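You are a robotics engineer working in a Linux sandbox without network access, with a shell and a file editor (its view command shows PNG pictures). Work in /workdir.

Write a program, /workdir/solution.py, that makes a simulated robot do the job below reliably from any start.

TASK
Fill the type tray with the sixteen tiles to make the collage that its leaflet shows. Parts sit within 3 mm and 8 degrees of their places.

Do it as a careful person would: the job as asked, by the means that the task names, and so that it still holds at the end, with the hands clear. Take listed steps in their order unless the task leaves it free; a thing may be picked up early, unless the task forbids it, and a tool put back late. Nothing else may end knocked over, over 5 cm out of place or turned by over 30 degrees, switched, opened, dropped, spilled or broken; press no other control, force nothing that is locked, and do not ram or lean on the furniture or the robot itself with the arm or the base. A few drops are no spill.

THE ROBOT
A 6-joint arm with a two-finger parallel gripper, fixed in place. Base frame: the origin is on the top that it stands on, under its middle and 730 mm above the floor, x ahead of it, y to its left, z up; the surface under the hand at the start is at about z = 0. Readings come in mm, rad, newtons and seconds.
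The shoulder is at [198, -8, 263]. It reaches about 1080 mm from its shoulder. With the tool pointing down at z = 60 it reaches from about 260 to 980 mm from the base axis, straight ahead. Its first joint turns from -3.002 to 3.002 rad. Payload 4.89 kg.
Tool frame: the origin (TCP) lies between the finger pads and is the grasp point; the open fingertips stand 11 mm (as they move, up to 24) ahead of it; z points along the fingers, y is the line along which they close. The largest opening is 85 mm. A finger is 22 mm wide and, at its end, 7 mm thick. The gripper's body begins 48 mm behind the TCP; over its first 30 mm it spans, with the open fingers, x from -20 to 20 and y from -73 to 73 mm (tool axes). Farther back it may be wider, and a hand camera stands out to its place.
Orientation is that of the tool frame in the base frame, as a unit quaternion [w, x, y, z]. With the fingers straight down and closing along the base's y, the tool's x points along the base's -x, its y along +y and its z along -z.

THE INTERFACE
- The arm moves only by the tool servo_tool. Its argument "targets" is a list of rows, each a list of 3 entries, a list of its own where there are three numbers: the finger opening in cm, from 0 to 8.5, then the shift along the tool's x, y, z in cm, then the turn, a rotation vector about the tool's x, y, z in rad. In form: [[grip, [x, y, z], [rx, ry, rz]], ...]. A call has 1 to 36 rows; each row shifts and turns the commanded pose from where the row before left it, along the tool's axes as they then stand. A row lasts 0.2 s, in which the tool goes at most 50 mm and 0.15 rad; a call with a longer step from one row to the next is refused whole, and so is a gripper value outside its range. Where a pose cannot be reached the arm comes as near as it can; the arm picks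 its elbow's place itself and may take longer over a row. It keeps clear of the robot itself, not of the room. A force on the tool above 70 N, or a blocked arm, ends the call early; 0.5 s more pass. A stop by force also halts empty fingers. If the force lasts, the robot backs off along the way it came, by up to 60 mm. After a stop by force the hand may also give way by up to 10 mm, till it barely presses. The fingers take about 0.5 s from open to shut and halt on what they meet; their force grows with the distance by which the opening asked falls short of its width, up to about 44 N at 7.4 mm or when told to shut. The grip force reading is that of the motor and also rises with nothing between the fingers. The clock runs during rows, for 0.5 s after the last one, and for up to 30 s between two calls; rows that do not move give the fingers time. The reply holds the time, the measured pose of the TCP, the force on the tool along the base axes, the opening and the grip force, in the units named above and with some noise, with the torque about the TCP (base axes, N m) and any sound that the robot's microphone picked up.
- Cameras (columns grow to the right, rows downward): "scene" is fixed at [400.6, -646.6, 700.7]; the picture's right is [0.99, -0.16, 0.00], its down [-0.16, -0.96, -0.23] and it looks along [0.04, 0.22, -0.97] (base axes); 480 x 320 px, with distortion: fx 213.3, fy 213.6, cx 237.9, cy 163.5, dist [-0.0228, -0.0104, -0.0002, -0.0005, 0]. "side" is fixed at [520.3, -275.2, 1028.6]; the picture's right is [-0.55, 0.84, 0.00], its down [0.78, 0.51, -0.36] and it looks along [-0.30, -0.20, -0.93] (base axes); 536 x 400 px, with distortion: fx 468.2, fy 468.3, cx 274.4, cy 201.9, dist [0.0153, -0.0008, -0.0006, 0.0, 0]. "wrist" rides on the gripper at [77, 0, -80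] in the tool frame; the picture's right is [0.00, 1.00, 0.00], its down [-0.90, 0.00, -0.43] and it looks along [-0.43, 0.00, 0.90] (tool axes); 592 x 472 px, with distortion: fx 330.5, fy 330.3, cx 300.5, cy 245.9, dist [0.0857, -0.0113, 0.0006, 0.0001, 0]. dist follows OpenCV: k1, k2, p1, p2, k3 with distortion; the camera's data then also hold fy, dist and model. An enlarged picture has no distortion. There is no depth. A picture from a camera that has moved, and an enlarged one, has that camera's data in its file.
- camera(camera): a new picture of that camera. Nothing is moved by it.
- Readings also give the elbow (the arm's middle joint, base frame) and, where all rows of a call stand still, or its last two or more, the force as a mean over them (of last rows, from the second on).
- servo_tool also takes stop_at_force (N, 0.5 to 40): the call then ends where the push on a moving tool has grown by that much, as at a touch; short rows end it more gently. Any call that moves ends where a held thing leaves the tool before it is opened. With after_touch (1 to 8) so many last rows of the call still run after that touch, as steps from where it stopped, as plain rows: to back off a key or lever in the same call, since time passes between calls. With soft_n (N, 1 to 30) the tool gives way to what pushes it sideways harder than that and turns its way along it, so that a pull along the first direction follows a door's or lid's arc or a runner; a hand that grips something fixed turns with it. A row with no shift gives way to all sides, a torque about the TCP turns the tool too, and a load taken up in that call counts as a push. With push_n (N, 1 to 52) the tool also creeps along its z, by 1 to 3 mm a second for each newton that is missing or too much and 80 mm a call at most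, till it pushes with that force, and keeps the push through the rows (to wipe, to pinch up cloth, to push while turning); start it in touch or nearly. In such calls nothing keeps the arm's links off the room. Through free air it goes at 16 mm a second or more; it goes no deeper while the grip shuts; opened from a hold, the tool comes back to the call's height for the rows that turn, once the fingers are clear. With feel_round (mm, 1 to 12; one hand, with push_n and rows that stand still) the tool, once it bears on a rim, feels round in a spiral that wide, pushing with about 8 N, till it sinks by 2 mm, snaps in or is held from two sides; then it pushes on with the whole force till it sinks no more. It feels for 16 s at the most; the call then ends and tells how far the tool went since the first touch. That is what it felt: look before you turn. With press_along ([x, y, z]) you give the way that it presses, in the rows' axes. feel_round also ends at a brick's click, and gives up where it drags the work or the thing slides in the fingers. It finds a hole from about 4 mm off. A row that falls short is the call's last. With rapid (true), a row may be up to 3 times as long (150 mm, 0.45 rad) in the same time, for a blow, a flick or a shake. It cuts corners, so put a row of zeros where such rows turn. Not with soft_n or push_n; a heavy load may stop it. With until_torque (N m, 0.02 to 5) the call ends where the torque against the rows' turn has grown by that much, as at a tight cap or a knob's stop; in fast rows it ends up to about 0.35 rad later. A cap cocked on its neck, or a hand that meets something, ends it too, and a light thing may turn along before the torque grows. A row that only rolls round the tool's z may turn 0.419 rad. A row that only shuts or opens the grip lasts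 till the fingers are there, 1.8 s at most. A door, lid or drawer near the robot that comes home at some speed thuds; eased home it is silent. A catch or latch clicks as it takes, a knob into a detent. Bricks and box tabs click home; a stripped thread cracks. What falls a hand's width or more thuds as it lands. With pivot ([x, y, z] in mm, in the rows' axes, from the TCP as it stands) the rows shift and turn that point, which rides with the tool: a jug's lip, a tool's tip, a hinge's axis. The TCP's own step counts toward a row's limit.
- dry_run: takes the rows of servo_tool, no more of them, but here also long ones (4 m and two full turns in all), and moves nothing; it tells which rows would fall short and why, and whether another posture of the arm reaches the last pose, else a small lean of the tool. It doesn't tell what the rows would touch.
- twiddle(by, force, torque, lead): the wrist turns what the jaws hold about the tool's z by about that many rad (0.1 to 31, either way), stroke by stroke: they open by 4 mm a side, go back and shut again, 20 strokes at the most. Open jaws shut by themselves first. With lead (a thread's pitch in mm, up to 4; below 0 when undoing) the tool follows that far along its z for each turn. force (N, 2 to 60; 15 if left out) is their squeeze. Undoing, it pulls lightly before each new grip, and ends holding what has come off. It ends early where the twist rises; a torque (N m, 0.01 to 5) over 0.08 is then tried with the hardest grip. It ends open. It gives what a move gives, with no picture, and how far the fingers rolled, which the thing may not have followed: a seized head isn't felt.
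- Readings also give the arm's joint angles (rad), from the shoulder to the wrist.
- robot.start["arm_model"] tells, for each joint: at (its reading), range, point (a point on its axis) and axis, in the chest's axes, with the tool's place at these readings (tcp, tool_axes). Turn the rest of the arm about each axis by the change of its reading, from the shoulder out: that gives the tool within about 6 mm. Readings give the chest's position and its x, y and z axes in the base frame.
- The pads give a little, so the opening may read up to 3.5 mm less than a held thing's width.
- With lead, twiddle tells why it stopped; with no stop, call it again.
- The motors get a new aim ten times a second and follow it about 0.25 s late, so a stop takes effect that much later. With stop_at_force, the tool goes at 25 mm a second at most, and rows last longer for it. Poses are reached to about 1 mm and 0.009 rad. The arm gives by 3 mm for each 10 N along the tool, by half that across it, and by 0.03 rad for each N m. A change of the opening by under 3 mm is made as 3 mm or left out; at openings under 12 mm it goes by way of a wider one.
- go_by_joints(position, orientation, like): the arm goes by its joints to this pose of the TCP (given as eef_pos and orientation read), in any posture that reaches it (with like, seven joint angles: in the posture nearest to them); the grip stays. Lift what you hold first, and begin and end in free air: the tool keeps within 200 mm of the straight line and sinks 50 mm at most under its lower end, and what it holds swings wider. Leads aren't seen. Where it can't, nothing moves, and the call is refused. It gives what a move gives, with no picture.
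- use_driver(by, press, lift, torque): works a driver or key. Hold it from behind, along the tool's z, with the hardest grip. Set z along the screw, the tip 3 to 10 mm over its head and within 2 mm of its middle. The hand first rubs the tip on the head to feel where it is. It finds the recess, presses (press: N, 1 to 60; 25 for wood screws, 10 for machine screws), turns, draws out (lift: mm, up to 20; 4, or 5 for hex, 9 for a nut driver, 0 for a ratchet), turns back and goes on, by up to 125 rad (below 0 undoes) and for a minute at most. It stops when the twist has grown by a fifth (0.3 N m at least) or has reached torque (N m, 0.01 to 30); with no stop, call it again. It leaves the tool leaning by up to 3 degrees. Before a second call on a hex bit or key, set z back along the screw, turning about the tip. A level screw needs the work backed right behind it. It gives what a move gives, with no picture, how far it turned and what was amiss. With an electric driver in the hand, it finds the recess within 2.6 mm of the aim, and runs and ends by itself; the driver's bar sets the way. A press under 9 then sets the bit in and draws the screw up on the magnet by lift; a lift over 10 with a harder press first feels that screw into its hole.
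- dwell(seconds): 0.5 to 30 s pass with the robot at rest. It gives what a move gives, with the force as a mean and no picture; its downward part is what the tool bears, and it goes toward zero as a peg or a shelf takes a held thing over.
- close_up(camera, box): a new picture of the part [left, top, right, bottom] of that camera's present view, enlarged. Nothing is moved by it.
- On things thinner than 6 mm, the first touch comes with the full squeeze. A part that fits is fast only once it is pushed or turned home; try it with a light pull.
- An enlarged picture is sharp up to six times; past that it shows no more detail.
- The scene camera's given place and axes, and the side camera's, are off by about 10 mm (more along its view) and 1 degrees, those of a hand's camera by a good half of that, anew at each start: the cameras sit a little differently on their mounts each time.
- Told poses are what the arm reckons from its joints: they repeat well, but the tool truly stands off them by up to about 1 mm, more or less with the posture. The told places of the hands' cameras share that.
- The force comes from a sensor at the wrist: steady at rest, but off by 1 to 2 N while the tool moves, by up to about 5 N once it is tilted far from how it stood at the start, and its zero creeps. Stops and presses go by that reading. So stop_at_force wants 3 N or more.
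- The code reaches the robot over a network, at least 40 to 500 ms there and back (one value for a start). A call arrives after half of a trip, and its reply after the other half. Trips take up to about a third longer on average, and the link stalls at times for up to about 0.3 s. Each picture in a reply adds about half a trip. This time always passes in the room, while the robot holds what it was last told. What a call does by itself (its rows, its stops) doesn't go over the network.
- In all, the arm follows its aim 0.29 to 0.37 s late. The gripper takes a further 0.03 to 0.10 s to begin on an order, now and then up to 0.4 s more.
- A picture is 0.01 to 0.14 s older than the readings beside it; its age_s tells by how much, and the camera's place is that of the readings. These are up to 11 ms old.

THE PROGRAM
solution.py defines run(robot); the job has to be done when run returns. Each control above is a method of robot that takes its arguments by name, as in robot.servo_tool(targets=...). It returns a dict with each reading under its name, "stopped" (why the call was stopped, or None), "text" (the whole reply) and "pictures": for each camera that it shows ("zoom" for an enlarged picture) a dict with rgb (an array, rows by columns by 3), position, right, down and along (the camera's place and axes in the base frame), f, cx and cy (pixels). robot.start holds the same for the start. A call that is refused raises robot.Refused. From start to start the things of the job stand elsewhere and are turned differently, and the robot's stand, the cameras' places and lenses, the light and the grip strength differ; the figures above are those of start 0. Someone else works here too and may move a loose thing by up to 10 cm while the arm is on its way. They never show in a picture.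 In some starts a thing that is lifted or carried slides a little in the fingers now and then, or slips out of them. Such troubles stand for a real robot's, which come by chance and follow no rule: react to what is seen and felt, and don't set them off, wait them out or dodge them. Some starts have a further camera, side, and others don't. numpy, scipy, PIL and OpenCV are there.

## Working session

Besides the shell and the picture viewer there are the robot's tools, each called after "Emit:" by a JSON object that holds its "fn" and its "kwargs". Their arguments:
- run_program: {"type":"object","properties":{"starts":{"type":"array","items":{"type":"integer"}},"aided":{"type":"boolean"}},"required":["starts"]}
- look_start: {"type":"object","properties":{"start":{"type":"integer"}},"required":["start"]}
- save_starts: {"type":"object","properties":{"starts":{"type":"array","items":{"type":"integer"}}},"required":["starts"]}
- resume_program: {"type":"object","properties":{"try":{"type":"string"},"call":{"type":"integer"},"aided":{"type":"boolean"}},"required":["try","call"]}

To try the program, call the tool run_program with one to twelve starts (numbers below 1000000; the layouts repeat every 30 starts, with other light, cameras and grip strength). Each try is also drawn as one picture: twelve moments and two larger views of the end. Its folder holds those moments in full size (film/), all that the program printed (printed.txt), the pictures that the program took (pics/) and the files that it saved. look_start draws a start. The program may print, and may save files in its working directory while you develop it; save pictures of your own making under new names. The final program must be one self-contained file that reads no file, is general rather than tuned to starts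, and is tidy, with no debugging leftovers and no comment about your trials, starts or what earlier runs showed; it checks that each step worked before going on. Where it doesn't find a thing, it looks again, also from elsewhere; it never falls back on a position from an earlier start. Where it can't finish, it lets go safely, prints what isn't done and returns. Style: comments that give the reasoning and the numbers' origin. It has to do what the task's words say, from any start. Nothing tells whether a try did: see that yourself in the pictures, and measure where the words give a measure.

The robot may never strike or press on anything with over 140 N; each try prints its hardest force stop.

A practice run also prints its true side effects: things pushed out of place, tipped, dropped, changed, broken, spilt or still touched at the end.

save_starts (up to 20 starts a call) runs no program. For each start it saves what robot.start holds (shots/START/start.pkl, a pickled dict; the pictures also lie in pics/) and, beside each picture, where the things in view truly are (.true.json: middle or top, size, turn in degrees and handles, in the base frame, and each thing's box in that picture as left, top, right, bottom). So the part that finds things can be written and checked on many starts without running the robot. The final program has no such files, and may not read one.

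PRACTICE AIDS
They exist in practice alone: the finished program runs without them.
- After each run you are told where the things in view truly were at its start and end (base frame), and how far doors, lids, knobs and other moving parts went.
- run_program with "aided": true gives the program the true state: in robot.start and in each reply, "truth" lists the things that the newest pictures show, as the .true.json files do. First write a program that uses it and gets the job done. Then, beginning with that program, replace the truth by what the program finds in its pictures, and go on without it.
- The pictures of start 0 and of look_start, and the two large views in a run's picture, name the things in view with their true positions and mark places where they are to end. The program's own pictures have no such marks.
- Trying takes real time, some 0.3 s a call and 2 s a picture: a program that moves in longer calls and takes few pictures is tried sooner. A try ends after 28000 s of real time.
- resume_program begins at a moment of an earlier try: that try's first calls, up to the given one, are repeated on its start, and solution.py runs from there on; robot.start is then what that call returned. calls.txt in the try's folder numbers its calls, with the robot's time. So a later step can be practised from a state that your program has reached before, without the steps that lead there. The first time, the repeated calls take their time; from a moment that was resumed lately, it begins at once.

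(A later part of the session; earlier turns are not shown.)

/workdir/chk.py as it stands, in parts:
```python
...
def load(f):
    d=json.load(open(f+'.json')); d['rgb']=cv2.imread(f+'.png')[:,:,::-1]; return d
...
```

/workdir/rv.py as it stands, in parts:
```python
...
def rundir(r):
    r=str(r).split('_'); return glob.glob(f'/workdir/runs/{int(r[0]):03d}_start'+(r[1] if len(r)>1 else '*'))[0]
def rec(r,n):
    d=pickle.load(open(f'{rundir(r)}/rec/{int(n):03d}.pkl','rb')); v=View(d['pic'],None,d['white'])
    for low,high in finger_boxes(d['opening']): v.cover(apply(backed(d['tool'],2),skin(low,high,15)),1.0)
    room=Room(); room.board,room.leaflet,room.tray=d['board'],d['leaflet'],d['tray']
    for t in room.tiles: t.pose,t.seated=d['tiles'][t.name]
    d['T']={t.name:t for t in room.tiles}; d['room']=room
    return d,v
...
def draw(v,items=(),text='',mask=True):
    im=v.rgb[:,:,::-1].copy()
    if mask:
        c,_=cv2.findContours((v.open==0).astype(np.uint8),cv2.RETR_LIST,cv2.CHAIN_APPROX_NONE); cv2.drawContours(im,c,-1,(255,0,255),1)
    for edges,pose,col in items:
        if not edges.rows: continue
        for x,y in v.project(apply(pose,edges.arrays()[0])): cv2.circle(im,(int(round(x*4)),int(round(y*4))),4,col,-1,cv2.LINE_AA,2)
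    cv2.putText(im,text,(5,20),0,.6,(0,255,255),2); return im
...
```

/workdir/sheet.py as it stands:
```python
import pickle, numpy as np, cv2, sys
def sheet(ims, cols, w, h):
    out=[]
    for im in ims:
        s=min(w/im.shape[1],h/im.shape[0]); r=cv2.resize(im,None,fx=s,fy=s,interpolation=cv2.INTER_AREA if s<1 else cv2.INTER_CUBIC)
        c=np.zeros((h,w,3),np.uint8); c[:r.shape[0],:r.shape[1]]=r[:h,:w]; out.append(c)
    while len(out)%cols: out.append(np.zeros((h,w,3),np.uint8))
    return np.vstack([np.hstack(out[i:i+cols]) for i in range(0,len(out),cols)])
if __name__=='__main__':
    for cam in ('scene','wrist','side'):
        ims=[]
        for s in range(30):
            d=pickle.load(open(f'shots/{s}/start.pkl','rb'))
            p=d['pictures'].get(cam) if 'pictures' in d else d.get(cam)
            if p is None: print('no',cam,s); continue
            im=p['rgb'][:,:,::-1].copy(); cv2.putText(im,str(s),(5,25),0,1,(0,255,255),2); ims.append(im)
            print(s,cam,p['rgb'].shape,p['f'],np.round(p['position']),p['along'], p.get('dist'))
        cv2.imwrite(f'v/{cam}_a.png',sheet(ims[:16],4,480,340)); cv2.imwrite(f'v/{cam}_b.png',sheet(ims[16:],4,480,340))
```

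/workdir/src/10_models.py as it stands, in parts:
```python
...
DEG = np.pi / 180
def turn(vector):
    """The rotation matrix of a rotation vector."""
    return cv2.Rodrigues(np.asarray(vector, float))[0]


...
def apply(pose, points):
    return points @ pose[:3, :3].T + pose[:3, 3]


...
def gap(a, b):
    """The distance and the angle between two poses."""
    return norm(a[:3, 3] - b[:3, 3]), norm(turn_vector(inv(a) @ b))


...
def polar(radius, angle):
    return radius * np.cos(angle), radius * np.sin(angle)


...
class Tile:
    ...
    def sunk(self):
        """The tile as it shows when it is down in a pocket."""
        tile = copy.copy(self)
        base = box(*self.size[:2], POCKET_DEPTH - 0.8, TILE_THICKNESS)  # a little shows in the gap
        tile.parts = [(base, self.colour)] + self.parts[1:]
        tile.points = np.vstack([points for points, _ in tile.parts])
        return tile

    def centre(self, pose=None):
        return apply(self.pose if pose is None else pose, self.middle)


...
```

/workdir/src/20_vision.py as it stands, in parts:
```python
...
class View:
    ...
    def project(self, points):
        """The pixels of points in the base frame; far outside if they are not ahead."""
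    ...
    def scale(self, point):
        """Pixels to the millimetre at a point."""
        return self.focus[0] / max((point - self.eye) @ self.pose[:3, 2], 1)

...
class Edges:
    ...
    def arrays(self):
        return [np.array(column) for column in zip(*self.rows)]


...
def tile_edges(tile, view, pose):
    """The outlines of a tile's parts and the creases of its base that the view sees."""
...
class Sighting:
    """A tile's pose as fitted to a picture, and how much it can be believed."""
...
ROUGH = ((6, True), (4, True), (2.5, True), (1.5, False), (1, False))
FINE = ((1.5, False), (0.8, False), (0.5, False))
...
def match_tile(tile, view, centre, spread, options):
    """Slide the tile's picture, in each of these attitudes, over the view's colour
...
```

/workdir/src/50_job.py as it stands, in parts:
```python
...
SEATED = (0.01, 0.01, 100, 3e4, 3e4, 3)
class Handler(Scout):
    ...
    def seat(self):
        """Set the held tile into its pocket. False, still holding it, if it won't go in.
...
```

Emit:
{"fn": "run_program", "kwargs": {"starts": [8,3,4,6,7,9,10,11,12,13]}}

```text
start 8: the program ran to its end; ended at 790 s after 395 calls; force stops 0; side effects: none; picture: runs/013_start8/film.png
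truly, at the start (base frame, mm): type tray middle [311.0, -450.0, 25.0], turned -90.0 degrees; teal cog tile middle [246.0, -853.0, 14.0], turned -172.0 degrees; cream cork tile middle [172.0, -575.0, 29.0], turned 52.0 degrees; red domino tile middle [354.0, -725.0, 25.0], turned 178.0 degrees; blue thimble tile middle [145.0, -715.0, 29.0], turned -22.0 degrees; black star tile middle [455.0, -749.0, 26.0], turned 99.0 degrees; pink knob tile middle [391.0, -611.0, 28.0], turned 66.0 degrees; yellow bobbin tile middle [356.0, -132.0, 27.0], turned -133.0 degrees; black finial tile middle [239.0, -82.0, 32.0], turned 129.0 degrees; green reel tile middle [399.0, -287.0, 30.0], turned 20.0 degrees; cream die tile middle [505.0, -226.0, 11.0], turned -21.0 degrees; teal nut tile middle [267.0, -150.0, 26.0], turned -90.0 degrees; blue domino tile middle [180.0, -327.0, 25.0], turned 117.0 degrees; red thimble tile middle [451.0, -606.0, 29.0], turned -22.0 degrees; cream cog tile middle [244.0, -684.0, 26.0], turned 0.0 degrees; yellow knob tile middle [439.0, -147.0, 28.0], turned 83.0 degrees
truly, at the end (base frame, mm): type tray middle [311.0, -450.0, 25.0], turned -90.0 degrees; teal cog tile middle [360.0, -360.0, 40.0], turned 90.0 degrees; cream cork tile middle [360.0, -402.0, 43.0], turned -90.0 degrees; red domino tile middle [360.0, -450.0, 39.0], turned 90.0 degrees; blue thimble tile middle [361.0, -497.0, 43.0], turned 90.0 degrees; black star tile middle [360.0, -539.0, 40.0], turned -90.0 degrees; pink knob tile middle [318.0, -355.0, 42.0], turned -90.0 degrees; yellow bobbin tile middle [318.0, -400.0, 41.0], turned 90.0 degrees; black finial tile middle [318.0, -445.0, 46.0], turned 90.0 degrees; green reel tile middle [318.0, -481.0, 44.0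], turned -90.0 degrees; cream die tile middle [318.0, -513.0, 41.0], turned 90.0 degrees; teal nut tile middle [319.0, -545.0, 40.0], turned 90.0 degrees; blue domino tile middle [278.0, -367.0, 39.0], turned -90.0 degrees; red thimble tile middle [279.0, -413.0, 43.0], turned -90.0 degrees; cream cog tile middle [279.0, -451.0, 40.0], turned -90.0 degrees; yellow knob tile middle [278.0, -488.0, 42.0], turned -90.0 degrees
All sixteen tiles sit in the tray.
real 793s cpu 61s robot 790s pics 105

start 3: the program ran to its end; ended at 581 s after 310 calls; force stops 0; side effects: none; picture: runs/013_start3/film.png
truly, at the start (base frame, mm): type tray middle [330.0, -468.0, 25.0], turned 2.0 degrees; teal cog tile middle [269.0, -818.0, 26.0], turned 66.0 degrees; cream cork tile middle [247.0, -707.0, 29.0], turned -6.0 degrees; red domino tile middle [329.0, -723.0, 25.0], turned 76.0 degrees; blue thimble tile middle [106.0, -351.0, 17.0], turned 11.0 degrees; black star tile middle [492.0, -787.0, 19.0], turned -87.0 degrees; pink knob tile middle [499.0, -725.0, 16.0], turned -94.0 degrees; yellow bobbin tile middle [357.0, -143.0, 27.0], turned 75.0 degrees; black finial tile middle [225.0, -98.0, 32.0], turned -93.0 degrees; green reel tile middle [400.0, -270.0, 30.0], turned -23.0 degrees; cream die tile middle [456.0, -319.0, 27.0], turned -161.0 degrees; teal nut tile middle [294.0, -189.0, 26.0], turned -72.0 degrees; blue domino tile middle [196.0, -329.0, 25.0], turned 11.0 degrees; red thimble tile middle [353.0, -607.0, 29.0], turned -131.0 degrees; cream cog tile middle [175.0, -618.0, 26.0], turned 0.0 degrees; yellow knob tile middle [463.0, -190.0, 28.0], turned -113.0 degrees
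truly, at the end (base frame, mm): type tray middle [330.0, -468.0, 25.0], turned 2.0 degrees; teal cog tile middle [240.0, -422.0, 40.0], turned 2.0 degrees; cream cork tile middle [281.0, -421.0, 43.0], turned 2.0 degrees; red domino tile middle [329.0, -419.0, 39.0], turned 2.0 degrees; blue thimble tile middle [377.0, -417.0, 43.0], turned 2.0 degrees; black star tile middle [418.0, -416.0, 40.0], turned 2.0 degrees; pink knob tile middle [236.0, -464.0, 42.0], turned -178.0 degrees; yellow bobbin tile middle [280.0, -463.0, 41.0], turned 1.0 degrees; black finial tile middle [325.0, -461.0, 46.0], turned 92.0 degrees; green reel tile middle [361.0, -460.0, 44.0], turned -88.0 degrees; cream die tile middle [393.0, -459.0, 41.0], turned -178.0 degrees; teal nut tile middle [426.0, -458.0, 40.0], turned -178.0 degrees; blue domino tile middle [248.0, -504.0, 39.0], turned 2.0 degrees; red thimble tile middle [295.0, -502.0, 43.0], turned -178.0 degrees; cream cog tile middle [333.0, -501.0, 40.0], turned 2.0 degrees; yellow knob tile middle [370.0, -500.0, 42.0], turned -178.0 degrees
All sixteen tiles sit in the tray.
real 609s cpu 53s robot 581s pics 86

start 4: the program ran to its end; ended at 591 s after 332 calls; force stops 0; side effects: none; picture: runs/013_start4/film.png
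truly, at the start (base frame, mm): type tray middle [290.0, -463.0, 25.0], turned -123.0 degrees; teal cog tile middle [121.0, -658.0, 21.0], turned 160.0 degrees; cream cork tile middle [240.0, -804.0, 29.0], turned -77.0 degrees; red domino tile middle [480.0, -799.0, 23.0], turned 31.0 degrees; blue thimble tile middle [96.0, -530.0, 17.0], turned -15.0 degrees; black star tile middle [449.0, -707.0, 26.0], turned -12.0 degrees; pink knob tile middle [391.0, -813.0, 28.0], turned -179.0 degrees; yellow bobbin tile middle [343.0, -150.0, 27.0], turned -90.0 degrees; black finial tile middle [105.0, -289.0, 20.0], turned 168.0 degrees; green reel tile middle [317.0, -217.0, 30.0], turned 57.0 degrees; cream die tile middle [460.0, -216.0, 27.0], turned -109.0 degrees; teal nut tile middle [267.0, -150.0, 26.0], turned -90.0 degrees; blue domino tile middle [243.0, -236.0, 25.0], turned 130.0 degrees; red thimble tile middle [333.0, -697.0, 29.0], turned -149.0 degrees; cream cog tile middle [124.0, -765.0, 21.0], turned -63.0 degrees; yellow knob tile middle [411.0, -197.0, 28.0], turned 2.0 degrees
truly, at the end (base frame, mm): type tray middle [290.0, -463.0, 25.0], turned -123.0 degrees; teal cog tile middle [380.0, -416.0, 40.0], turned -123.0 degrees; cream cork tile middle [358.0, -450.0, 43.0], turned -124.0 degrees; red domino tile middle [332.0, -490.0, 39.0], turned 57.0 degrees; blue thimble tile middle [305.0, -530.0, 43.0], turned 57.0 degrees; black star tile middle [282.0, -565.0, 40.0], turned -124.0 degrees; pink knob tile middle [349.0, -388.0, 42.0], turned 57.0 degrees; yellow bobbin tile middle [324.0, -425.0, 41.0], turned 56.0 degrees; black finial tile middle [299.0, -463.0, 46.0], turned -124.0 degrees; green reel tile middle [280.0, -493.0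, 44.0], turned -124.0 degrees; cream die tile middle [262.0, -519.0, 41.0], turned 58.0 degrees; teal nut tile middle [244.0, -546.0, 40.0], turned 56.0 degrees; blue domino tile middle [309.0, -376.0, 39.0], turned -123.0 degrees; red thimble tile middle [283.0, -413.0, 43.0], turned 56.0 degrees; cream cog tile middle [263.0, -446.0, 40.0], turned 146.0 degrees; yellow knob tile middle [242.0, -477.0, 42.0], turned -123.0 degrees
All sixteen tiles sit in the tray.
real 626s cpu 48s robot 591s pics 90

start 6: the program ran to its end; ended at 695 s after 344 calls; force stops 0; side effects: none; picture: runs/013_start6/film.png
truly, at the start (base frame, mm): type tray middle [329.0, -451.0, 25.0], turned -69.0 degrees; teal cog tile middle [157.0, -692.0, 26.0], turned -93.0 degrees; cream cork tile middle [173.0, -801.0, 29.0], turned -87.0 degrees; red domino tile middle [323.0, -815.0, 25.0], turned 172.0 degrees; blue thimble tile middle [112.0, -368.0, 17.0], turned 25.0 degrees; black star tile middle [365.0, -725.0, 26.0], turned 35.0 degrees; pink knob tile middle [457.0, -810.0, 28.0], turned -106.0 degrees; yellow bobbin tile middle [368.0, -159.0, 27.0], turned -106.0 degrees; black finial tile middle [238.0, -148.0, 32.0], turned -96.0 degrees; green reel tile middle [459.0, -201.0, 30.0], turned 13.0 degrees; cream die tile middle [411.0, -216.0, 27.0], turned -177.0 degrees; teal nut tile middle [288.0, -132.0, 26.0], turned 8.0 degrees; blue domino tile middle [118.0, -297.0, 20.0], turned -175.0 degrees; red thimble tile middle [449.0, -668.0, 29.0], turned 168.0 degrees; cream cog tile middle [110.0, -516.0, 14.0], turned 47.0 degrees; yellow knob tile middle [279.0, -269.0, 28.0], turned 168.0 degrees
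truly, at the end (base frame, mm): type tray middle [329.0, -451.0, 25.0], turned -69.0 degrees; teal cog tile middle [343.0, -351.0, 40.0], turned -159.0 degrees; cream cork tile middle [358.0, -389.0, 43.0], turned -69.0 degrees; red domino tile middle [375.0, -434.0, 39.0], turned 111.0 degrees; blue thimble tile middle [392.0, -479.0, 43.0], turned -69.0 degrees; black star tile middle [408.0, -516.0, 40.0], turned -69.0 degrees; pink knob tile middle [302.0, -360.0, 42.0], turned 111.0 degrees; yellow bobbin tile middle [318.0, -402.0, 41.0], turned 111.0 degrees; black finial tile middle [335.0, -444.0, 46.0], turned 111.0 degrees; green reel tile middle [347.0, -478.0, 44.0], turned -69.0 degrees; cream die tile middle [359.0, -508.0, 41.0], turned 111.0 degrees; teal nut tile middle [371.0, -538.0, 40.0], turned -69.0 degrees; blue domino tile middle [269.0, -386.0, 39.0], turned -69.0 degrees; red thimble tile middle [286.0, -429.0, 43.0], turned 111.0 degrees; cream cog tile middle [300.0, -464.0, 40.0], turned -69.0 degrees; yellow knob tile middle [313.0, -499.0, 42.0], turned -69.0 degrees
All sixteen tiles sit in the tray.
real 697s cpu 53s robot 695s pics 97

start 7: the program ran to its end; ended at 574 s after 310 calls; force stops 0; side effects: none; picture: runs/013_start7/film.png
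truly, at the start (base frame, mm): type tray middle [588.0, -119.0, 25.0], turned 57.0 degrees; teal cog tile middle [762.0, -438.0, 14.0], turned -123.0 degrees; cream cork tile middle [495.0, -345.0, 17.0], turned -126.0 degrees; red domino tile middle [805.0, -337.0, 25.0], turned -59.0 degrees; blue thimble tile middle [716.0, -383.0, 29.0], turned 137.0 degrees; black star tile middle [862.0, -291.0, 26.0], turned 26.0 degrees; pink knob tile middle [745.0, -240.0, 28.0], turned -35.0 degrees; yellow bobbin tile middle [483.0, 210.0, 22.0], turned -144.0 degrees; black finial tile middle [342.0, -112.0, 32.0], turned -53.0 degrees; green reel tile middle [408.0, 186.0, 30.0], turned -177.0 degrees; cream die tile middle [439.0, -6.0, 27.0], turned 75.0 degrees; teal nut tile middle [352.0, 119.0, 26.0], turned 26.0 degrees; blue domino tile middle [390.0, -80.0, 25.0], turned -59.0 degrees; red thimble tile middle [770.0, -194.0, 29.0], turned -115.0 degrees; cream cog tile middle [430.0, -219.0, 26.0], turned 87.0 degrees; yellow knob tile middle [530.0, 78.0, 28.0], turned -88.0 degrees
truly, at the end (base frame, mm): type tray middle [588.0, -119.0, 25.0], turned 57.0 degrees; teal cog tile middle [499.0, -167.0, 40.0], turned 57.0 degrees; cream cork tile middle [521.0, -132.0, 43.0], turned -123.0 degrees; red domino tile middle [547.0, -93.0, 39.0], turned -123.0 degrees; blue thimble tile middle [573.0, -52.0, 43.0], turned -123.0 degrees; black star tile middle [596.0, -17.0, 40.0], turned 57.0 degrees; pink knob tile middle [531.0, -195.0, 42.0], turned -33.0 degrees; yellow bobbin tile middle [555.0, -157.0, 41.0], turned -122.0 degrees; black finial tile middle [579.0, -119.0, 46.0], turned -33.0 degrees; green reel tile middle [599.0, -88.0, 44.0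], turned -123.0 degrees; cream die tile middle [616.0, -62.0, 41.0], turned 57.0 degrees; teal nut tile middle [634.0, -36.0, 40.0], turned 57.0 degrees; blue domino tile middle [571.0, -207.0, 39.0], turned -122.0 degrees; red thimble tile middle [596.0, -168.0, 43.0], turned -123.0 degrees; cream cog tile middle [616.0, -136.0, 40.0], turned 57.0 degrees; yellow knob tile middle [637.0, -104.0, 42.0], turned -123.0 degrees
All sixteen tiles sit in the tray.
real 615s cpu 48s robot 574s pics 85

start 9: the program ran to its end; ended at 664 s after 313 calls; force stops 0; side effects: none; picture: runs/013_start9/film.png
truly, at the start (base frame, mm): type tray middle [311.0, -450.0, 25.0], turned -90.0 degrees; teal cog tile middle [104.0, -716.0, 14.0], turned -42.0 degrees; cream cork tile middle [216.0, -841.0, 23.0], turned 37.0 degrees; red domino tile middle [319.0, -819.0, 25.0], turned -27.0 degrees; blue thimble tile middle [147.0, -484.0, 29.0], turned 111.0 degrees; black star tile middle [453.0, -783.0, 26.0], turned 5.0 degrees; pink knob tile middle [380.0, -746.0, 28.0], turned 6.0 degrees; yellow bobbin tile middle [439.0, -457.0, 27.0], turned -126.0 degrees; black finial tile middle [238.0, -65.0, 26.0], turned -146.0 degrees; green reel tile middle [291.0, -253.0, 30.0], turned 0.0 degrees; cream die tile middle [435.0, -217.0, 27.0], turned 99.0 degrees; teal nut tile middle [275.0, -146.0, 26.0], turned 56.0 degrees; blue domino tile middle [149.0, -291.0, 25.0], turned 158.0 degrees; red thimble tile middle [404.0, -667.0, 29.0], turned 1.0 degrees; cream cog tile middle [269.0, -732.0, 26.0], turned 75.0 degrees; yellow knob tile middle [427.0, -303.0, 28.0], turned 167.0 degrees
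truly, at the end (base frame, mm): type tray middle [311.0, -450.0, 25.0], turned -90.0 degrees; teal cog tile middle [360.0, -361.0, 40.0], turned 180.0 degrees; cream cork tile middle [361.0, -402.0, 43.0], turned 90.0 degrees; red domino tile middle [360.0, -450.0, 39.0], turned 90.0 degrees; blue thimble tile middle [360.0, -497.0, 43.0], turned 90.0 degrees; black star tile middle [360.0, -539.0, 40.0], turned -90.0 degrees; pink knob tile middle [318.0, -355.0, 42.0], turned -90.0 degrees; yellow bobbin tile middle [318.0, -400.0, 41.0], turned 90.0 degrees; black finial tile middle [318.0, -445.0, 46.0], turned -90.0 degrees; green reel tile middle [319.0, -481.0, 44.0], turned 179.0 degrees; cream die tile middle [319.0, -513.0, 41.0], turned -90.0 degrees; teal nut tile middle [318.0, -545.0, 40.0], turned -90.0 degrees; blue domino tile middle [278.0, -367.0, 39.0], turned -90.0 degrees; red thimble tile middle [278.0, -413.0, 43.0], turned -90.0 degrees; cream cog tile middle [278.0, -451.0, 40.0], turned -90.0 degrees; yellow knob tile middle [278.0, -489.0, 42.0], turned -91.0 degrees
All sixteen tiles sit in the tray.
real 677s cpu 54s robot 664s pics 87

start 10: the program ran to its end; ended at 586 s after 319 calls; force stops 0; side effects: none; picture: runs/013_start10/film.png
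truly, at the start (base frame, mm): type tray middle [311.0, -450.0, 25.0], turned -90.0 degrees; teal cog tile middle [212.0, -744.0, 26.0], turned -77.0 degrees; cream cork tile middle [120.0, -781.0, 23.0], turned -64.0 degrees; red domino tile middle [363.0, -735.0, 25.0], turned -50.0 degrees; blue thimble tile middle [207.0, -844.0, 17.0], turned -3.0 degrees; black star tile middle [457.0, -726.0, 26.0], turned -55.0 degrees; pink knob tile middle [373.0, -815.0, 28.0], turned 138.0 degrees; yellow bobbin tile middle [488.0, -133.0, 23.0], turned 38.0 degrees; black finial tile middle [218.0, -105.0, 32.0], turned -102.0 degrees; green reel tile middle [448.0, -272.0, 30.0], turned 105.0 degrees; cream die tile middle [394.0, -220.0, 27.0], turned -107.0 degrees; teal nut tile middle [295.0, -138.0, 26.0], turned -118.0 degrees; blue domino tile middle [130.0, -284.0, 22.0], turned -126.0 degrees; red thimble tile middle [387.0, -650.0, 29.0], turned -13.0 degrees; cream cog tile middle [115.0, -540.0, 14.0], turned -75.0 degrees; yellow knob tile middle [437.0, -362.0, 28.0], turned -142.0 degrees
truly, at the end (base frame, mm): type tray middle [311.0, -450.0, 25.0], turned -90.0 degrees; teal cog tile middle [360.0, -361.0, 40.0], turned -180.0 degrees; cream cork tile middle [361.0, -402.0, 43.0], turned 90.0 degrees; red domino tile middle [360.0, -450.0, 39.0], turned 90.0 degrees; blue thimble tile middle [361.0, -498.0, 43.0], turned 90.0 degrees; black star tile middle [360.0, -539.0, 40.0], turned -90.0 degrees; pink knob tile middle [318.0, -355.0, 42.0], turned 0.0 degrees; yellow bobbin tile middle [319.0, -400.0, 41.0], turned -90.0 degrees; black finial tile middle [319.0, -445.0, 46.0], turned 0.0 degrees; green reel tile middle [318.0, -481.0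, 44.0], turned 0.0 degrees; cream die tile middle [319.0, -513.0, 41.0], turned 90.0 degrees; teal nut tile middle [318.0, -545.0, 40.0], turned 90.0 degrees; blue domino tile middle [278.0, -367.0, 39.0], turned 90.0 degrees; red thimble tile middle [278.0, -413.0, 43.0], turned 90.0 degrees; cream cog tile middle [279.0, -451.0, 40.0], turned -90.0 degrees; yellow knob tile middle [279.0, -489.0, 42.0], turned 90.0 degrees
All sixteen tiles sit in the tray.
real 622s cpu 51s robot 586s pics 87

start 11: the program ran to its end; ended at 803 s after 371 calls; force stops 0; side effects: none; picture: runs/013_start11/film.png
truly, at the start (base frame, mm): type tray middle [326.0, -466.0, 25.0], turned -176.0 degrees; teal cog tile middle [100.0, -630.0, 14.0], turned 63.0 degrees; cream cork tile middle [222.0, -632.0, 29.0], turned -49.0 degrees; red domino tile middle [339.0, -723.0, 25.0], turned -168.0 degrees; blue thimble tile middle [149.0, -570.0, 29.0], turned 102.0 degrees; black star tile middle [496.0, -730.0, 20.0], turned 124.0 degrees; pink knob tile middle [311.0, -597.0, 28.0], turned -143.0 degrees; yellow bobbin tile middle [344.0, -186.0, 27.0], turned -21.0 degrees; black finial tile middle [239.0, -129.0, 32.0], turned 130.0 degrees; green reel tile middle [311.0, -252.0, 30.0], turned 145.0 degrees; cream die tile middle [349.0, -327.0, 27.0], turned 57.0 degrees; teal nut tile middle [273.0, -314.0, 26.0], turned 149.0 degrees; blue domino tile middle [148.0, -279.0, 25.0], turned -22.0 degrees; red thimble tile middle [306.0, -809.0, 29.0], turned -36.0 degrees; cream cog tile middle [125.0, -705.0, 21.0], turned -18.0 degrees; yellow knob tile middle [443.0, -157.0, 28.0], turned -91.0 degrees
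truly, at the end (base frame, mm): type tray middle [326.0, -466.0, 25.0], turned -176.0 degrees; teal cog tile middle [419.0, -508.0, 40.0], turned 94.0 degrees; cream cork tile middle [378.0, -511.0, 43.0], turned 4.0 degrees; red domino tile middle [330.0, -515.0, 39.0], turned 4.0 degrees; blue thimble tile middle [282.0, -519.0, 43.0], turned -176.0 degrees; black star tile middle [241.0, -522.0, 40.0], turned -176.0 degrees; pink knob tile middle [422.0, -466.0, 42.0], turned 4.0 degrees; yellow bobbin tile middle [377.0, -469.0, 41.0], turned 4.0 degrees; black finial tile middle [332.0, -472.0, 46.0], turned 95.0 degrees; green reel tile middle [296.0, -475.0, 44.0], turned -86.0 degrees; cream die tile middle [264.0, -478.0, 41.0], turned -176.0 degrees; teal nut tile middle [232.0, -480.0, 40.0], turned -176.0 degrees; blue domino tile middle [407.0, -427.0, 39.0], turned 4.0 degrees; red thimble tile middle [361.0, -430.0, 43.0], turned 4.0 degrees; cream cog tile middle [323.0, -433.0, 40.0], turned 4.0 degrees; yellow knob tile middle [285.0, -436.0, 42.0], turned 4.0 degrees
All sixteen tiles sit in the tray.
real 792s cpu 54s robot 803s pics 104

start 12: the program ran to its end; ended at 670 s after 347 calls; force stops 0; side effects: none; picture: runs/013_start12/film.png
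truly, at the start (base frame, mm): type tray middle [321.0, -498.0, 25.0], turned -163.0 degrees; teal cog tile middle [178.0, -814.0, 26.0], turned 22.0 degrees; cream cork tile middle [281.0, -688.0, 29.0], turned 3.0 degrees; red domino tile middle [498.0, -776.0, 19.0], turned 17.0 degrees; blue thimble tile middle [204.0, -700.0, 29.0], turned -97.0 degrees; black star tile middle [338.0, -732.0, 26.0], turned -85.0 degrees; pink knob tile middle [337.0, -811.0, 28.0], turned -82.0 degrees; yellow bobbin tile middle [423.0, -131.0, 27.0], turned 109.0 degrees; black finial tile middle [254.0, -88.0, 32.0], turned -98.0 degrees; green reel tile middle [394.0, -254.0, 30.0], turned 178.0 degrees; cream die tile middle [457.0, -274.0, 27.0], turned 39.0 degrees; teal nut tile middle [388.0, -340.0, 26.0], turned -78.0 degrees; blue domino tile middle [135.0, -290.0, 24.0], turned 165.0 degrees; red thimble tile middle [437.0, -701.0, 29.0], turned 49.0 degrees; cream cog tile middle [123.0, -587.0, 21.0], turned -60.0 degrees; yellow knob tile middle [271.0, -323.0, 28.0], turned -174.0 degrees
truly, at the end (base frame, mm): type tray middle [321.0, -498.0, 25.0], turned -163.0 degrees; teal cog tile middle [421.0, -519.0, 40.0], turned -163.0 degrees; cream cork tile middle [382.0, -531.0, 43.0], turned -163.0 degrees; red domino tile middle [336.0, -546.0, 39.0], turned 17.0 degrees; blue thimble tile middle [290.0, -560.0, 43.0], turned -163.0 degrees; black star tile middle [251.0, -572.0, 40.0], turned -163.0 degrees; pink knob tile middle [414.0, -477.0, 42.0], turned 108.0 degrees; yellow bobbin tile middle [371.0, -490.0, 41.0], turned -163.0 degrees; black finial tile middle [332.0, -503.0, 50.0], turned -73.0 degrees; green reel tile middle [294.0, -514.0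, 44.0], turned 17.0 degrees; cream die tile middle [263.0, -524.0, 41.0], turned -163.0 degrees; teal nut tile middle [232.0, -533.0, 40.0], turned 17.0 degrees; blue domino tile middle [391.0, -442.0, 39.0], turned -163.0 degrees; red thimble tile middle [347.0, -456.0, 43.0], turned -163.0 degrees; cream cog tile middle [310.0, -468.0, 40.0], turned 108.0 degrees; yellow knob tile middle [275.0, -479.0, 42.0], turned 17.0 degrees
All sixteen tiles sit in the tray.
real 704s cpu 52s robot 669s pics 98

start 13: the program ran to its end; ended at 4 s after 2 calls; force stops 0; side effects: none; picture: runs/013_start13/film.png
truly, at the start (base frame, mm): type tray middle [311.0, -450.0, 25.0], turned -90.0 degrees; teal cog tile middle [154.0, -545.0, 26.0], turned 77.0 degrees; cream cork tile middle [234.0, -850.0, 17.0], turned -129.0 degrees; red domino tile middle [416.0, -759.0, 25.0], turned -163.0 degrees; blue thimble tile middle [149.0, -839.0, 17.0], turned 76.0 degrees; black star tile middle [442.0, -673.0, 26.0], turned 142.0 degrees; pink knob tile middle [345.0, -691.0, 28.0], turned 139.0 degrees; yellow bobbin tile middle [343.0, -150.0, 27.0], turned -90.0 degrees; black finial tile middle [239.0, -251.0, 32.0], turned 179.0 degrees; green reel tile middle [431.0, -351.0, 30.0], turned 86.0 degrees; cream die tile middle [464.0, -213.0, 27.0], turned 1.0 degrees; teal nut tile middle [267.0, -150.0, 26.0], turned -90.0 degrees; blue domino tile middle [121.0, -305.0, 20.0], turned -66.0 degrees; red thimble tile middle [494.0, -772.0, 17.0], turned -137.0 degrees; cream cog tile middle [102.0, -634.0, 14.0], turned 160.0 degrees; yellow knob tile middle [404.0, -191.0, 28.0], turned 117.0 degrees
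truly, at the end (base frame, mm): type tray middle [311.0, -450.0, 25.0], turned -90.0 degrees; teal cog tile middle [154.0, -545.0, 26.0], turned 77.0 degrees; cream cork tile middle [234.0, -850.0, 17.0], turned -129.0 degrees; red domino tile middle [416.0, -759.0, 25.0], turned -163.0 degrees; blue thimble tile middle [149.0, -839.0, 17.0], turned 76.0 degrees; black star tile middle [442.0, -673.0, 26.0], turned 142.0 degrees; pink knob tile middle [345.0, -691.0, 28.0], turned 139.0 degrees; yellow bobbin tile middle [343.0, -150.0, 27.0], turned -90.0 degrees; black finial tile middle [239.0, -251.0, 32.0], turned 179.0 degrees; green reel tile middle [431.0, -351.0, 30.0], turned 86.0 degrees; cream die tile middle [464.0, -213.0, 27.0], turned 1.0 degrees; teal nut tile middle [267.0, -150.0, 26.0], turned -90.0 degrees; blue domino tile middle [121.0, -305.0, 20.0], turned -66.0 degrees; red thimble tile middle [494.0, -772.0, 17.0], turned -137.0 degrees; cream cog tile middle [102.0, -634.0, 14.0], turned 160.0 degrees; yellow knob tile middle [404.0, -191.0, 28.0], turned 117.0 degrees
Stopped: there is no way to look over the board.
Not in the tray: black star, blue thimble, red domino, cream cork, teal cog, teal nut, cream die, green reel, black finial, yellow bobbin, pink knob, pink bobbin, yellow knob, cream cog, red thimble, blue domino
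real 4s cpu 2s robot 4s pics None
```

```bash
cd /workdir && python summ.py 13; cat runs/013_start13/log.txt | cut -c1-200 | head; grep -n -A14 "== black finial" runs/013_start12/log.txt | cut -c1-190; grep "sits.*finial" runs/013_start12/log.txt | cut -c1-190
```

```text
## 013_start10 no 0 firm 7 | first 0.53(blue thimble) | sight 0.60(cream die)#44 | load 0.59(black finial)#54 | sits 0.34(blue thimble)#86 | tray 0.69#45 | ways 0.05
    teal cog 223 lower_in False first 0.3 [0.53 0.31 9.52] [ 0.14 -0.09  0.05] F [ 0.4 -0.4  0.6] ; 487 take False
## 013_start11 no 0 firm 2 | first 0.57(yellow knob) | sight 0.68(black star)#18 | load 0.44(cream die)#49 | sits 0.27(red thimble)#100 | tray 0.51#23 | ways 0.09
    260 take False ; 287 teal cog slid #37 True [-0.  0.  1.  1. -1.  5.] ; stopped: stopped in row 7: the held thing left the tool; the commanded pose is now the measured o ; 453 find_tile black finial [250.7 -151.0 12.0 y69.4 t0.0] ; 475 black finial slid #60 True [ -0.  -0.  -3.  -1.   1. -11.] ; !! take: Upset the tile is not where it was ; 536 verify pink knob False ; 546 find_tile pink knob [285.6 -642.7 12.0 y35.7 t0.0] ; blue domino 759 lower_in False first -0.0 [-0.16 -0.09  8.42] [-0.    0.25  0.07] F [-1.3  1.3 -1.3] ; 784 sits #99 blue thimble False q0.30(s0.40 b0.71 t0.52 x0.00) [-0.08  0.1   0.  ] [-  ; 788 sits #100 red thimble False q0.27(s0.37 b0.87 t0.45 x0.00) [-0.21 -0.05  0.  ] [- 
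## 013_start12 no 0 firm 7 | first 0.59(cream die) | sight 0.62(red domino)#26 | load 0.39(cream die)#48 | sits 0.20(black finial)#94 | tray 0.46#23 | ways 0.05
    teal cog 240 lower_in False first 0.1 [-0.3   0.27  9.1 ] [ 0.37 -0.02 -0.1 ] F [-0.2  0.4  0.7] ; teal nut 278 lower_in False first -1.4 [ 0.31 -0.27 10.37] [0.08 0.09 0.36] F [ 0.8 -0.3  0.8] ; black finial 383 lower_in False first -0.4 [-0.85  0.04  8.26] [ 0.24  0.4  -0.04] F [1.5 0.1 1.2] ; 387 black finial slid #58 True [ 3. -0. -2. -1.  0. -1.] ; 561 cream cog slid #78 True [-1. -0.  0. -1.  1.  6.] ; cream cog 570 lower_in False first -0.2 [ 0.12 -0.2   9.07] [ 0.05 -0.04 -0.21] F [-0.1  0.8  0.1] ; 659 sits #94 black finial False q0.20(s0.30 b0.63 t0.55 x0.03) [-0.66 -0.85  0.  ] [   ; 662 sits #96 black finial False q0.21(s0.35 b0.55 t0.56 x0.07) [-0.2  -0.57 -0.  ] [- 
## 013_start13 no 31 firm 0 | first  | sight  | load  | sits  | tray  | ways None
    look NO [300.-450.12.] ; !! find_room: Stuck there is no way to look over the board
## 013_start3 no 0 firm 1 | first 0.55(cream cork) | sight 0.57(black finial)#50 | load 0.45(black star)#20 | sits 0.28(black star)#83 | tray 0.62#19 | ways 0.05
    569 sits #83 black star False q0.28(s0.38 b0.63 t0.59 x0.00) [ 0.54 -0.1   0.  ] [- [1.6, 1.52, 1.48, 1.49]
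## 013_start4 no 2 firm 5 | first 0.46(teal nut) | sight 0.55(red domino)#30 | load 0.56(cream die)#48 | sits 0.39(red thimble)#90 | tray 0.66#47 | ways 0.04
    !! take: Upset the grip did not take ; 156 verify red domino False ; 162 find_tile red domino [512.8 -869.7 0.0 y3.6 t0.0] ; 209 cream cork slid #36 True [-1.  0.  2. -0. -0. -5.] ; pink knob 419 lower_in False first 0.6 [-0.47  0.58  9.17] [-0.03  0.21 -0.  ] F [-0.1 -0.1  1. ] ; 511 cream cog slid #78 True [ 0.  0.  0. -0. -1. -5.]
## 013_start6 no 0 firm 3 | first 0.22(cream cog) | sight 0.64(blue domino)#90 | load 0.45(black finial)#52 | sits 0.39(blue thimble)#96 | tray 0.70#19 | ways 0.1
    85 survey missing ['cream cog'] ; 565 find_tile cream cog [110.4 -516.4 0.0 y47.4 t0.0] ; 624 blue domino None ; 631 blue domino cost 4.0 w 39 tip 40 spare 20 lean 55 ; !! take: Upset the tile is not where it was ; 636 verify blue domino False ; 644 find_tile blue domino [121.3 -297.5 7.1 y4.6 t14.2]
## 013_start7 no 4 firm 3 | first 0.51(teal cog) | sight 0.55(teal cog)#34 | load 0.57(black finial)#53 | sits 0.31(red thimble)#85 | tray 0.40#19 | ways 0.1
    217 take False
## 013_start8 no 1 firm 3 | first 0.38(blue domino) | sight 0.60(blue domino)#98 | load 0.61(cream die)#52 | sits 0.36(black star)#104 | tray 0.69#55 | ways 0.08
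    126 blue thimble None ; 162 set_down blue thimble [240.4 -242.2 16.6 y150.0 t11.9] ; !! take: Upset the grip did not take ; 343 cream die None ; 352 cream die cost 24.2 w 12 tip 90 spare 20 lean 24 ; 384 set_down cream die [185.7 -504.0 20.3 y-116.1 t34.8] ; 676 blue domino None ; 683 blue domino cost 9.0 w 39 tip 80 spare 20 lean 40 ; !! take: Upset the tile is not where it was ; 687 verify blue domino False ; 738 find_tile blue domino [180.4 -328.0 12.0 y116.8 t0.0]
## 013_start9 no 0 firm 3 | first 0.49(pink knob) | sight 0.56(pink bobbin)#65 | load 0.54(black finial)#55 | sits 0.33(black star)#86 | tray 0.66#24 | ways -0.01
    140 take False ; 162 blue thimble slid #25 True [-1. -0. -0. -1.  6. -1.] ; 406 black finial slid #55 True [ 5. -0. -3.  0.  0.  0.]
0 route NO [257.6 -450.0 409.4 y-0.0 t21.5]
0 route NO [257.6 -450.0 409.4 y-0.0 t21.5]
0 route NO [263.3 -428.8 409.4 y-30.0 t21.5]
0 route NO [263.3 -471.2 409.4 y30.0 t21.5]
0 route NO [263.3 -428.8 409.4 y-30.0 t21.5]
0 route NO [263.3 -471.2 409.4 y30.0 t21.5]
0 route NO [278.8 -413.3 409.4 y-60.0 t21.5]
0 route NO [278.8 -486.7 409.4 y60.0 t21.5]
0 route NO [278.8 -413.3 409.4 y-60.0 t21.5]
0 route NO [278.8 -486.7 409.4 y60.0 t21.5]
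130:== black finial [254.4 -89.0 12.0 y-7.5 t0.0]
131-363 approach black finial cost 1.8 w 18 tip 20 spare 20 lean 20
132-363 sight #54 black finial q 0.72 [254.4 -88.2 12.0 y-7.5 t0.0]
133-371 take True w 17.5 open 18.1
134-376 track_tray #55 True [323.7 -507.5 36.1 y-162.7 t0.2] sup 0.75
135-376 measure_load #56 True q0.52(s0.82 b0.45 t0.59 x0.00) best 0.46 d [-0.67  0.19  1.72] [0.34 0.33 0.02]
136-383 lower_in False first -0.4 [-0.85  0.04  8.26] [ 0.24  0.4  -0.04] F [1.5 0.1 1.2]
137-387 track_tray #57 True [323.3 -507.7 36.5 y-162.6 t0.2] sup 0.84
138-387 measure_load #58 True q0.50(s0.73 b0.47 t0.65 x0.00) best 0.58 d [ 3.17 -0.35 -1.66] [-0.97  0.21 -1.11]
139-395 lower_in True first 5.4 [-1.18  0.49  2.6 ] [-0.08  0.04 -0.16] F [3.9 3.2 6.8]
140-399 sits #59 black finial True q0.39(s0.62 b0.41 t0.65 x0.00) [-0.17  0.14 -0.  ] [  
141-399 fit_in black finial seated=True
142-== yellow bobbin [423.6 -131.6 12.0 y109.3 t0.0]
143-410 approach yellow bobbin cost 0.0 w 18 tip 0 spare 20 lean 0
144-410 sight #60 yellow bobbin q 0.87 [423.1 -131.2 12.0 y109.3 t0.0]
399 sits #59 black finial True q0.39(s0.62 b0.41 t0.65 x0.00) [-0.17  0.14 -0.  ] [  
659 sits #94 black finial False q0.20(s0.30 b0.63 t0.55 x0.03) [-0.66 -0.85  0.  ] [  
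662 sits #96 black finial False q0.21(s0.35 b0.55 t0.56 x0.07) [-0.2  -0.57 -0.  ] [- 
666 sits #98 black finial True q0.42(s0.54 b0.74 t0.63 x0.05) [-0.3   0.22  0.  ] [- 
```

```bash
cd /workdir && cat > t_sits.py <<'EOF'
# t_sits.py RUN 'tile' n...: the seated model (green) and a free fit (red), cropped round the tile
from rv import *
r,name=sys.argv[1:3]; ims=[]
for n in sys.argv[3:]:
    d,v=rec(r,n); t=d['T'][name]; seat=d['tray']@t.seat
    s=Sighting(t.sunk(),v,seat,FINE,SEATED); c=v.project(t.centre(seat)); R=int(v.scale(t.centre(seat))*(t.radius+12))
    im=draw(v,[(tile_edges(t.sunk(),v,s.pose),s.pose,(0,255,0))]); im=cv2.getRectSubPix(im,(2*R,2*R),tuple(map(float,c))); im=cv2.resize(im,(440,440),interpolation=cv2.INTER_CUBIC)
    cv2.putText(im,f'{n} {d["who"]} q{s.quality:.2f} s{s.support:.2f}',(5,20),0,.6,(0,255,255),2); ims.append(im)
cv2.imwrite('v/a.png',sheet(ims,min(4,len(ims)),440,440))
EOF
python t_sits.py 13_12 'black finial' 59 94 96 98
```

```text
(no output)
```

View /workdir/v/a.png

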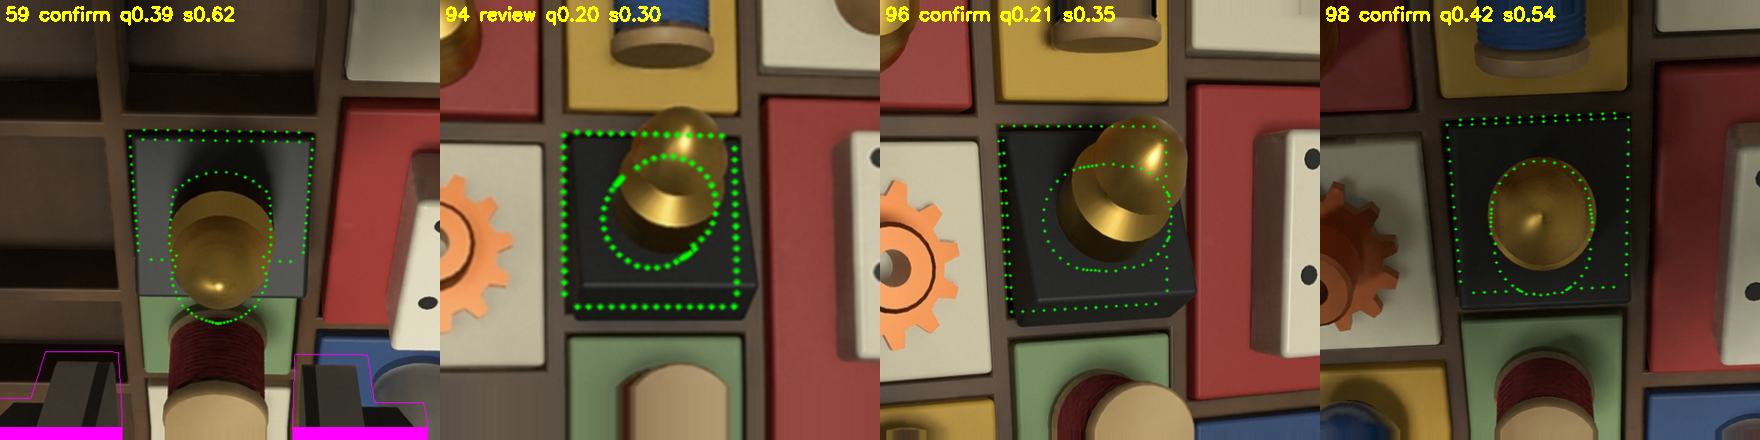

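```bash
cd /workdir && cat > t_sit2.py <<'EOF'
from rv import *
import re
out=[]
for r in sys.argv[2:]:
    for l in open(rundir(r)+'/log.txt'):
        w=l.split()
        if len(w)>4 and w[1]=='sits':
            n=int(w[2][1:]); name=w[3]+' '+w[4]; d,v=rec(r,n); t=d['T'][name].sunk(); seat=d['tray']@t.seat
            t0=time.time()
            s=Sighting(t,v,seat,FINE,(0.01, 0.01, 100, 3e4, 3e4, 3))
            opts=[seat[:3,:3]@turn(np.append(polar(a*DEG,h*DEG),0)) for a in (12,24) for h in range(0,360,45)]+[seat[:3,:3]]
            ps=match_tile(t,v,t.centre(seat)+Z*3,8,opts)
            alts=[Sighting(t,v,p,ROUGH[2:]+FINE[1:],(.01,.01,.01,10,10,10)) for p in ps[:3]]
            out.append((r,n,name,d['who'],(s.quality,s.support,s.base,s.top,s.agreement),[(a.quality,a.support,a.base,a.top,a.agreement,*gap(a.pose,seat),gap(p,seat)[1]) for a,p in zip(alts,ps)],time.time()-t0))
pickle.dump(out,open(sys.argv[1],'wb'))
EOF
(python t_sit2.py /tmp/s1.pkl 13_12 13_10 13_11 13_3 13_4 12_0 12_1 & python t_sit2.py /tmp/s2.pkl 13_6 13_7 13_8 13_9 12_2 12_5 12_20; wait)
python - <<'EOF'
import pickle,numpy as np
np.set_printoptions(precision=2,suppress=True,linewidth=190)
O=pickle.load(open('/tmp/s1.pkl','rb'))+pickle.load(open('/tmp/s2.pkl','rb'))
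print(len(O),np.mean([o[-1] for o in O]))
R=[]
for r,n,name,who,s,alts,_ in O:
    far=[a for a in alts if a[6]>np.radians(7)]
    b=max(far,key=lambda a:a[4]) if far else None
    R.append((b[4]-s[4] if b else -9,r,n,name,who,np.array(s),b and np.array([*b[:6],np.degrees(b[6]),np.degrees(b[7])])))
for x in sorted(R,key=lambda x:-x[0])[:22]: print(round(x[0],2),*x[1:])
print([ (round(x[0],2),x[2]) for x in R if x[1]=='13_12' and 'finial' in x[3]])
EOF
```

```text
454 0.18936265827800733
0.81 13_12 94 black finial review [0.2  0.3  0.63 0.55 1.48] [ 0.47  0.77  0.79  0.74  2.29  2.27 22.54 24.  ]
0.72 13_12 96 black finial confirm [0.21 0.35 0.55 0.56 1.46] [ 0.55  0.68  0.78  0.72  2.18  3.76 21.48 12.  ]
0.49 13_12 98 black finial confirm [0.42 0.54 0.74 0.63 1.91] [ 0.76  0.88  0.75  0.77  2.4   7.8  22.89 24.  ]
0.33 13_11 100 blue domino review [0.38 0.41 0.83 0.82 2.06] [ 0.64  0.7   0.85  0.84  2.4   3.44  8.59 12.  ]
0.29 13_12 93 teal nut review [0.33 0.42 0.79 0.53 1.74] [ 0.49  0.56  0.87  0.59  2.02  0.84  7.68 12.  ]
0.28 12_0 92 red thimble review [0.32 0.38 0.86 0.58 1.81] [ 0.59  0.74  0.81  0.54  2.09  6.45 11.89 12.  ]
0.28 13_11 100 red thimble review [0.27 0.37 0.87 0.45 1.69] [ 0.47  0.65  0.89  0.43  1.96  1.72  7.05 12.  ]
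0.24 13_7 85 red thimble review [0.31 0.41 0.83 0.48 1.72] [ 0.51  0.74  0.79  0.44  1.96  3.68  9.56 12.  ]
0.24 12_20 109 red thimble review [0.32 0.43 0.82 0.48 1.72] [ 0.5   0.66  0.8   0.5   1.96  5.32  8.73 12.  ]
0.22 13_11 99 blue thimble review [0.3  0.4  0.71 0.52 1.63] [ 0.44  0.58  0.77  0.5   1.86  2.57  8.34 12.  ]
0.22 12_2 109 red thimble review [0.45 0.52 0.89 0.58 1.99] [ 0.68  0.83  0.82  0.56  2.21  7.96  7.49 12.  ]
0.18 13_4 90 red thimble review [0.39 0.56 0.84 0.4  1.8 ] [0.49 0.75 0.87 0.36 1.98 3.82 7.03 0.  ]
0.17 13_11 100 black finial review [0.47 0.57 0.68 0.73 1.98] [ 0.58  0.72  0.65  0.79  2.15  4.39  8.87 12.  ]
0.16 13_12 93 blue thimble review [0.32 0.41 0.77 0.55 1.73] [ 0.42  0.53  0.83  0.53  1.89  3.06  8.88 12.  ]
0.15 13_6 97 blue domino review [0.4  0.5  0.63 0.77 1.9 ] [ 0.45  0.66  0.62  0.77  2.05 10.04 18.28 24.  ]
0.15 13_7 84 cream cog review [0.66 0.7  0.89 0.81 2.4 ] [ 0.82  0.87  0.88  0.8   2.55  2.69  8.34 12.  ]
0.15 13_9 86 cream cog review [0.6  0.64 0.87 0.83 2.35] [ 0.75  0.8   0.88  0.82  2.5   3.16  7.62 12.  ]
0.14 13_9 36 cream cork confirm [0.61 0.64 0.9  0.93 2.47] [ 0.77  0.83  0.88  0.91  2.61  4.25  7.19 12.  ]
0.14 13_10 86 blue thimble review [0.34 0.39 0.81 0.61 1.82] [ 0.45  0.53  0.83  0.6   1.95  3.65  8.04 12.  ]
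0.12 13_3 84 black finial review [0.32 0.43 0.56 0.7  1.69] [ 0.43  0.55  0.61  0.64  1.8   2.1   9.66 12.  ]
0.1 13_6 97 red thimble review [0.42 0.59 0.86 0.42 1.87] [ 0.52  0.77  0.8   0.41  1.98  4.59 10.55 12.  ]
0.09 13_10 87 black finial review [0.36 0.41 0.75 0.79 1.95] [ 0.53  0.67  0.64  0.74  2.05  7.48  8.13 12.  ]
[(np.float64(-0.06), 59), (np.float64(0.81), 94), (np.float64(0.72), 96), (np.float64(0.49), 98)]
```

```bash
cd /workdir && cat > t_sits.py <<'EOF'
# t_sits.py RUN:n:tile_name ...: the seated model (green), cropped round the tile
from rv import *
ims=[]
for a in sys.argv[1:]:
    r,n,name=a.split(':'); name=name.replace('_',' ')
    d,v=rec(r,n); t=d['T'][name]; seat=d['tray']@t.seat
    s=Sighting(t.sunk(),v,seat,FINE,SEATED); c=v.project(t.centre(seat)); R=int(v.scale(t.centre(seat))*(t.radius+8)); k=220/R
    im=cv2.warpAffine(v.rgb[:,:,::-1].copy(),np.array([[k,0,220-k*c[0]],[0,k,220-k*c[1]]]),(440,440),flags=cv2.INTER_CUBIC)
    for x,y in (v.project(apply(s.pose,tile_edges(t.sunk(),v,s.pose).arrays()[0]))-c)*k+220: cv2.circle(im,(int(x*4),int(y*4)),5,(0,255,0),-1,cv2.LINE_AA,2)
    cv2.putText(im,f'{a} q{s.quality:.2f} s{s.support:.2f}',(5,20),0,.6,(0,255,255),2); ims.append(im)
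cv2.imwrite('v/a.png',sheet(ims,min(4,len(ims)),440,440))
EOF
python t_sits.py 13_11:100:blue_domino 13_12:93:teal_nut 12_0:92:red_thimble 13_11:100:red_thimble 13_11:99:blue_thimble 13_6:97:blue_domino 13_3:83:black_star 13_3:84:black_finial
```

```text
(no output)
```

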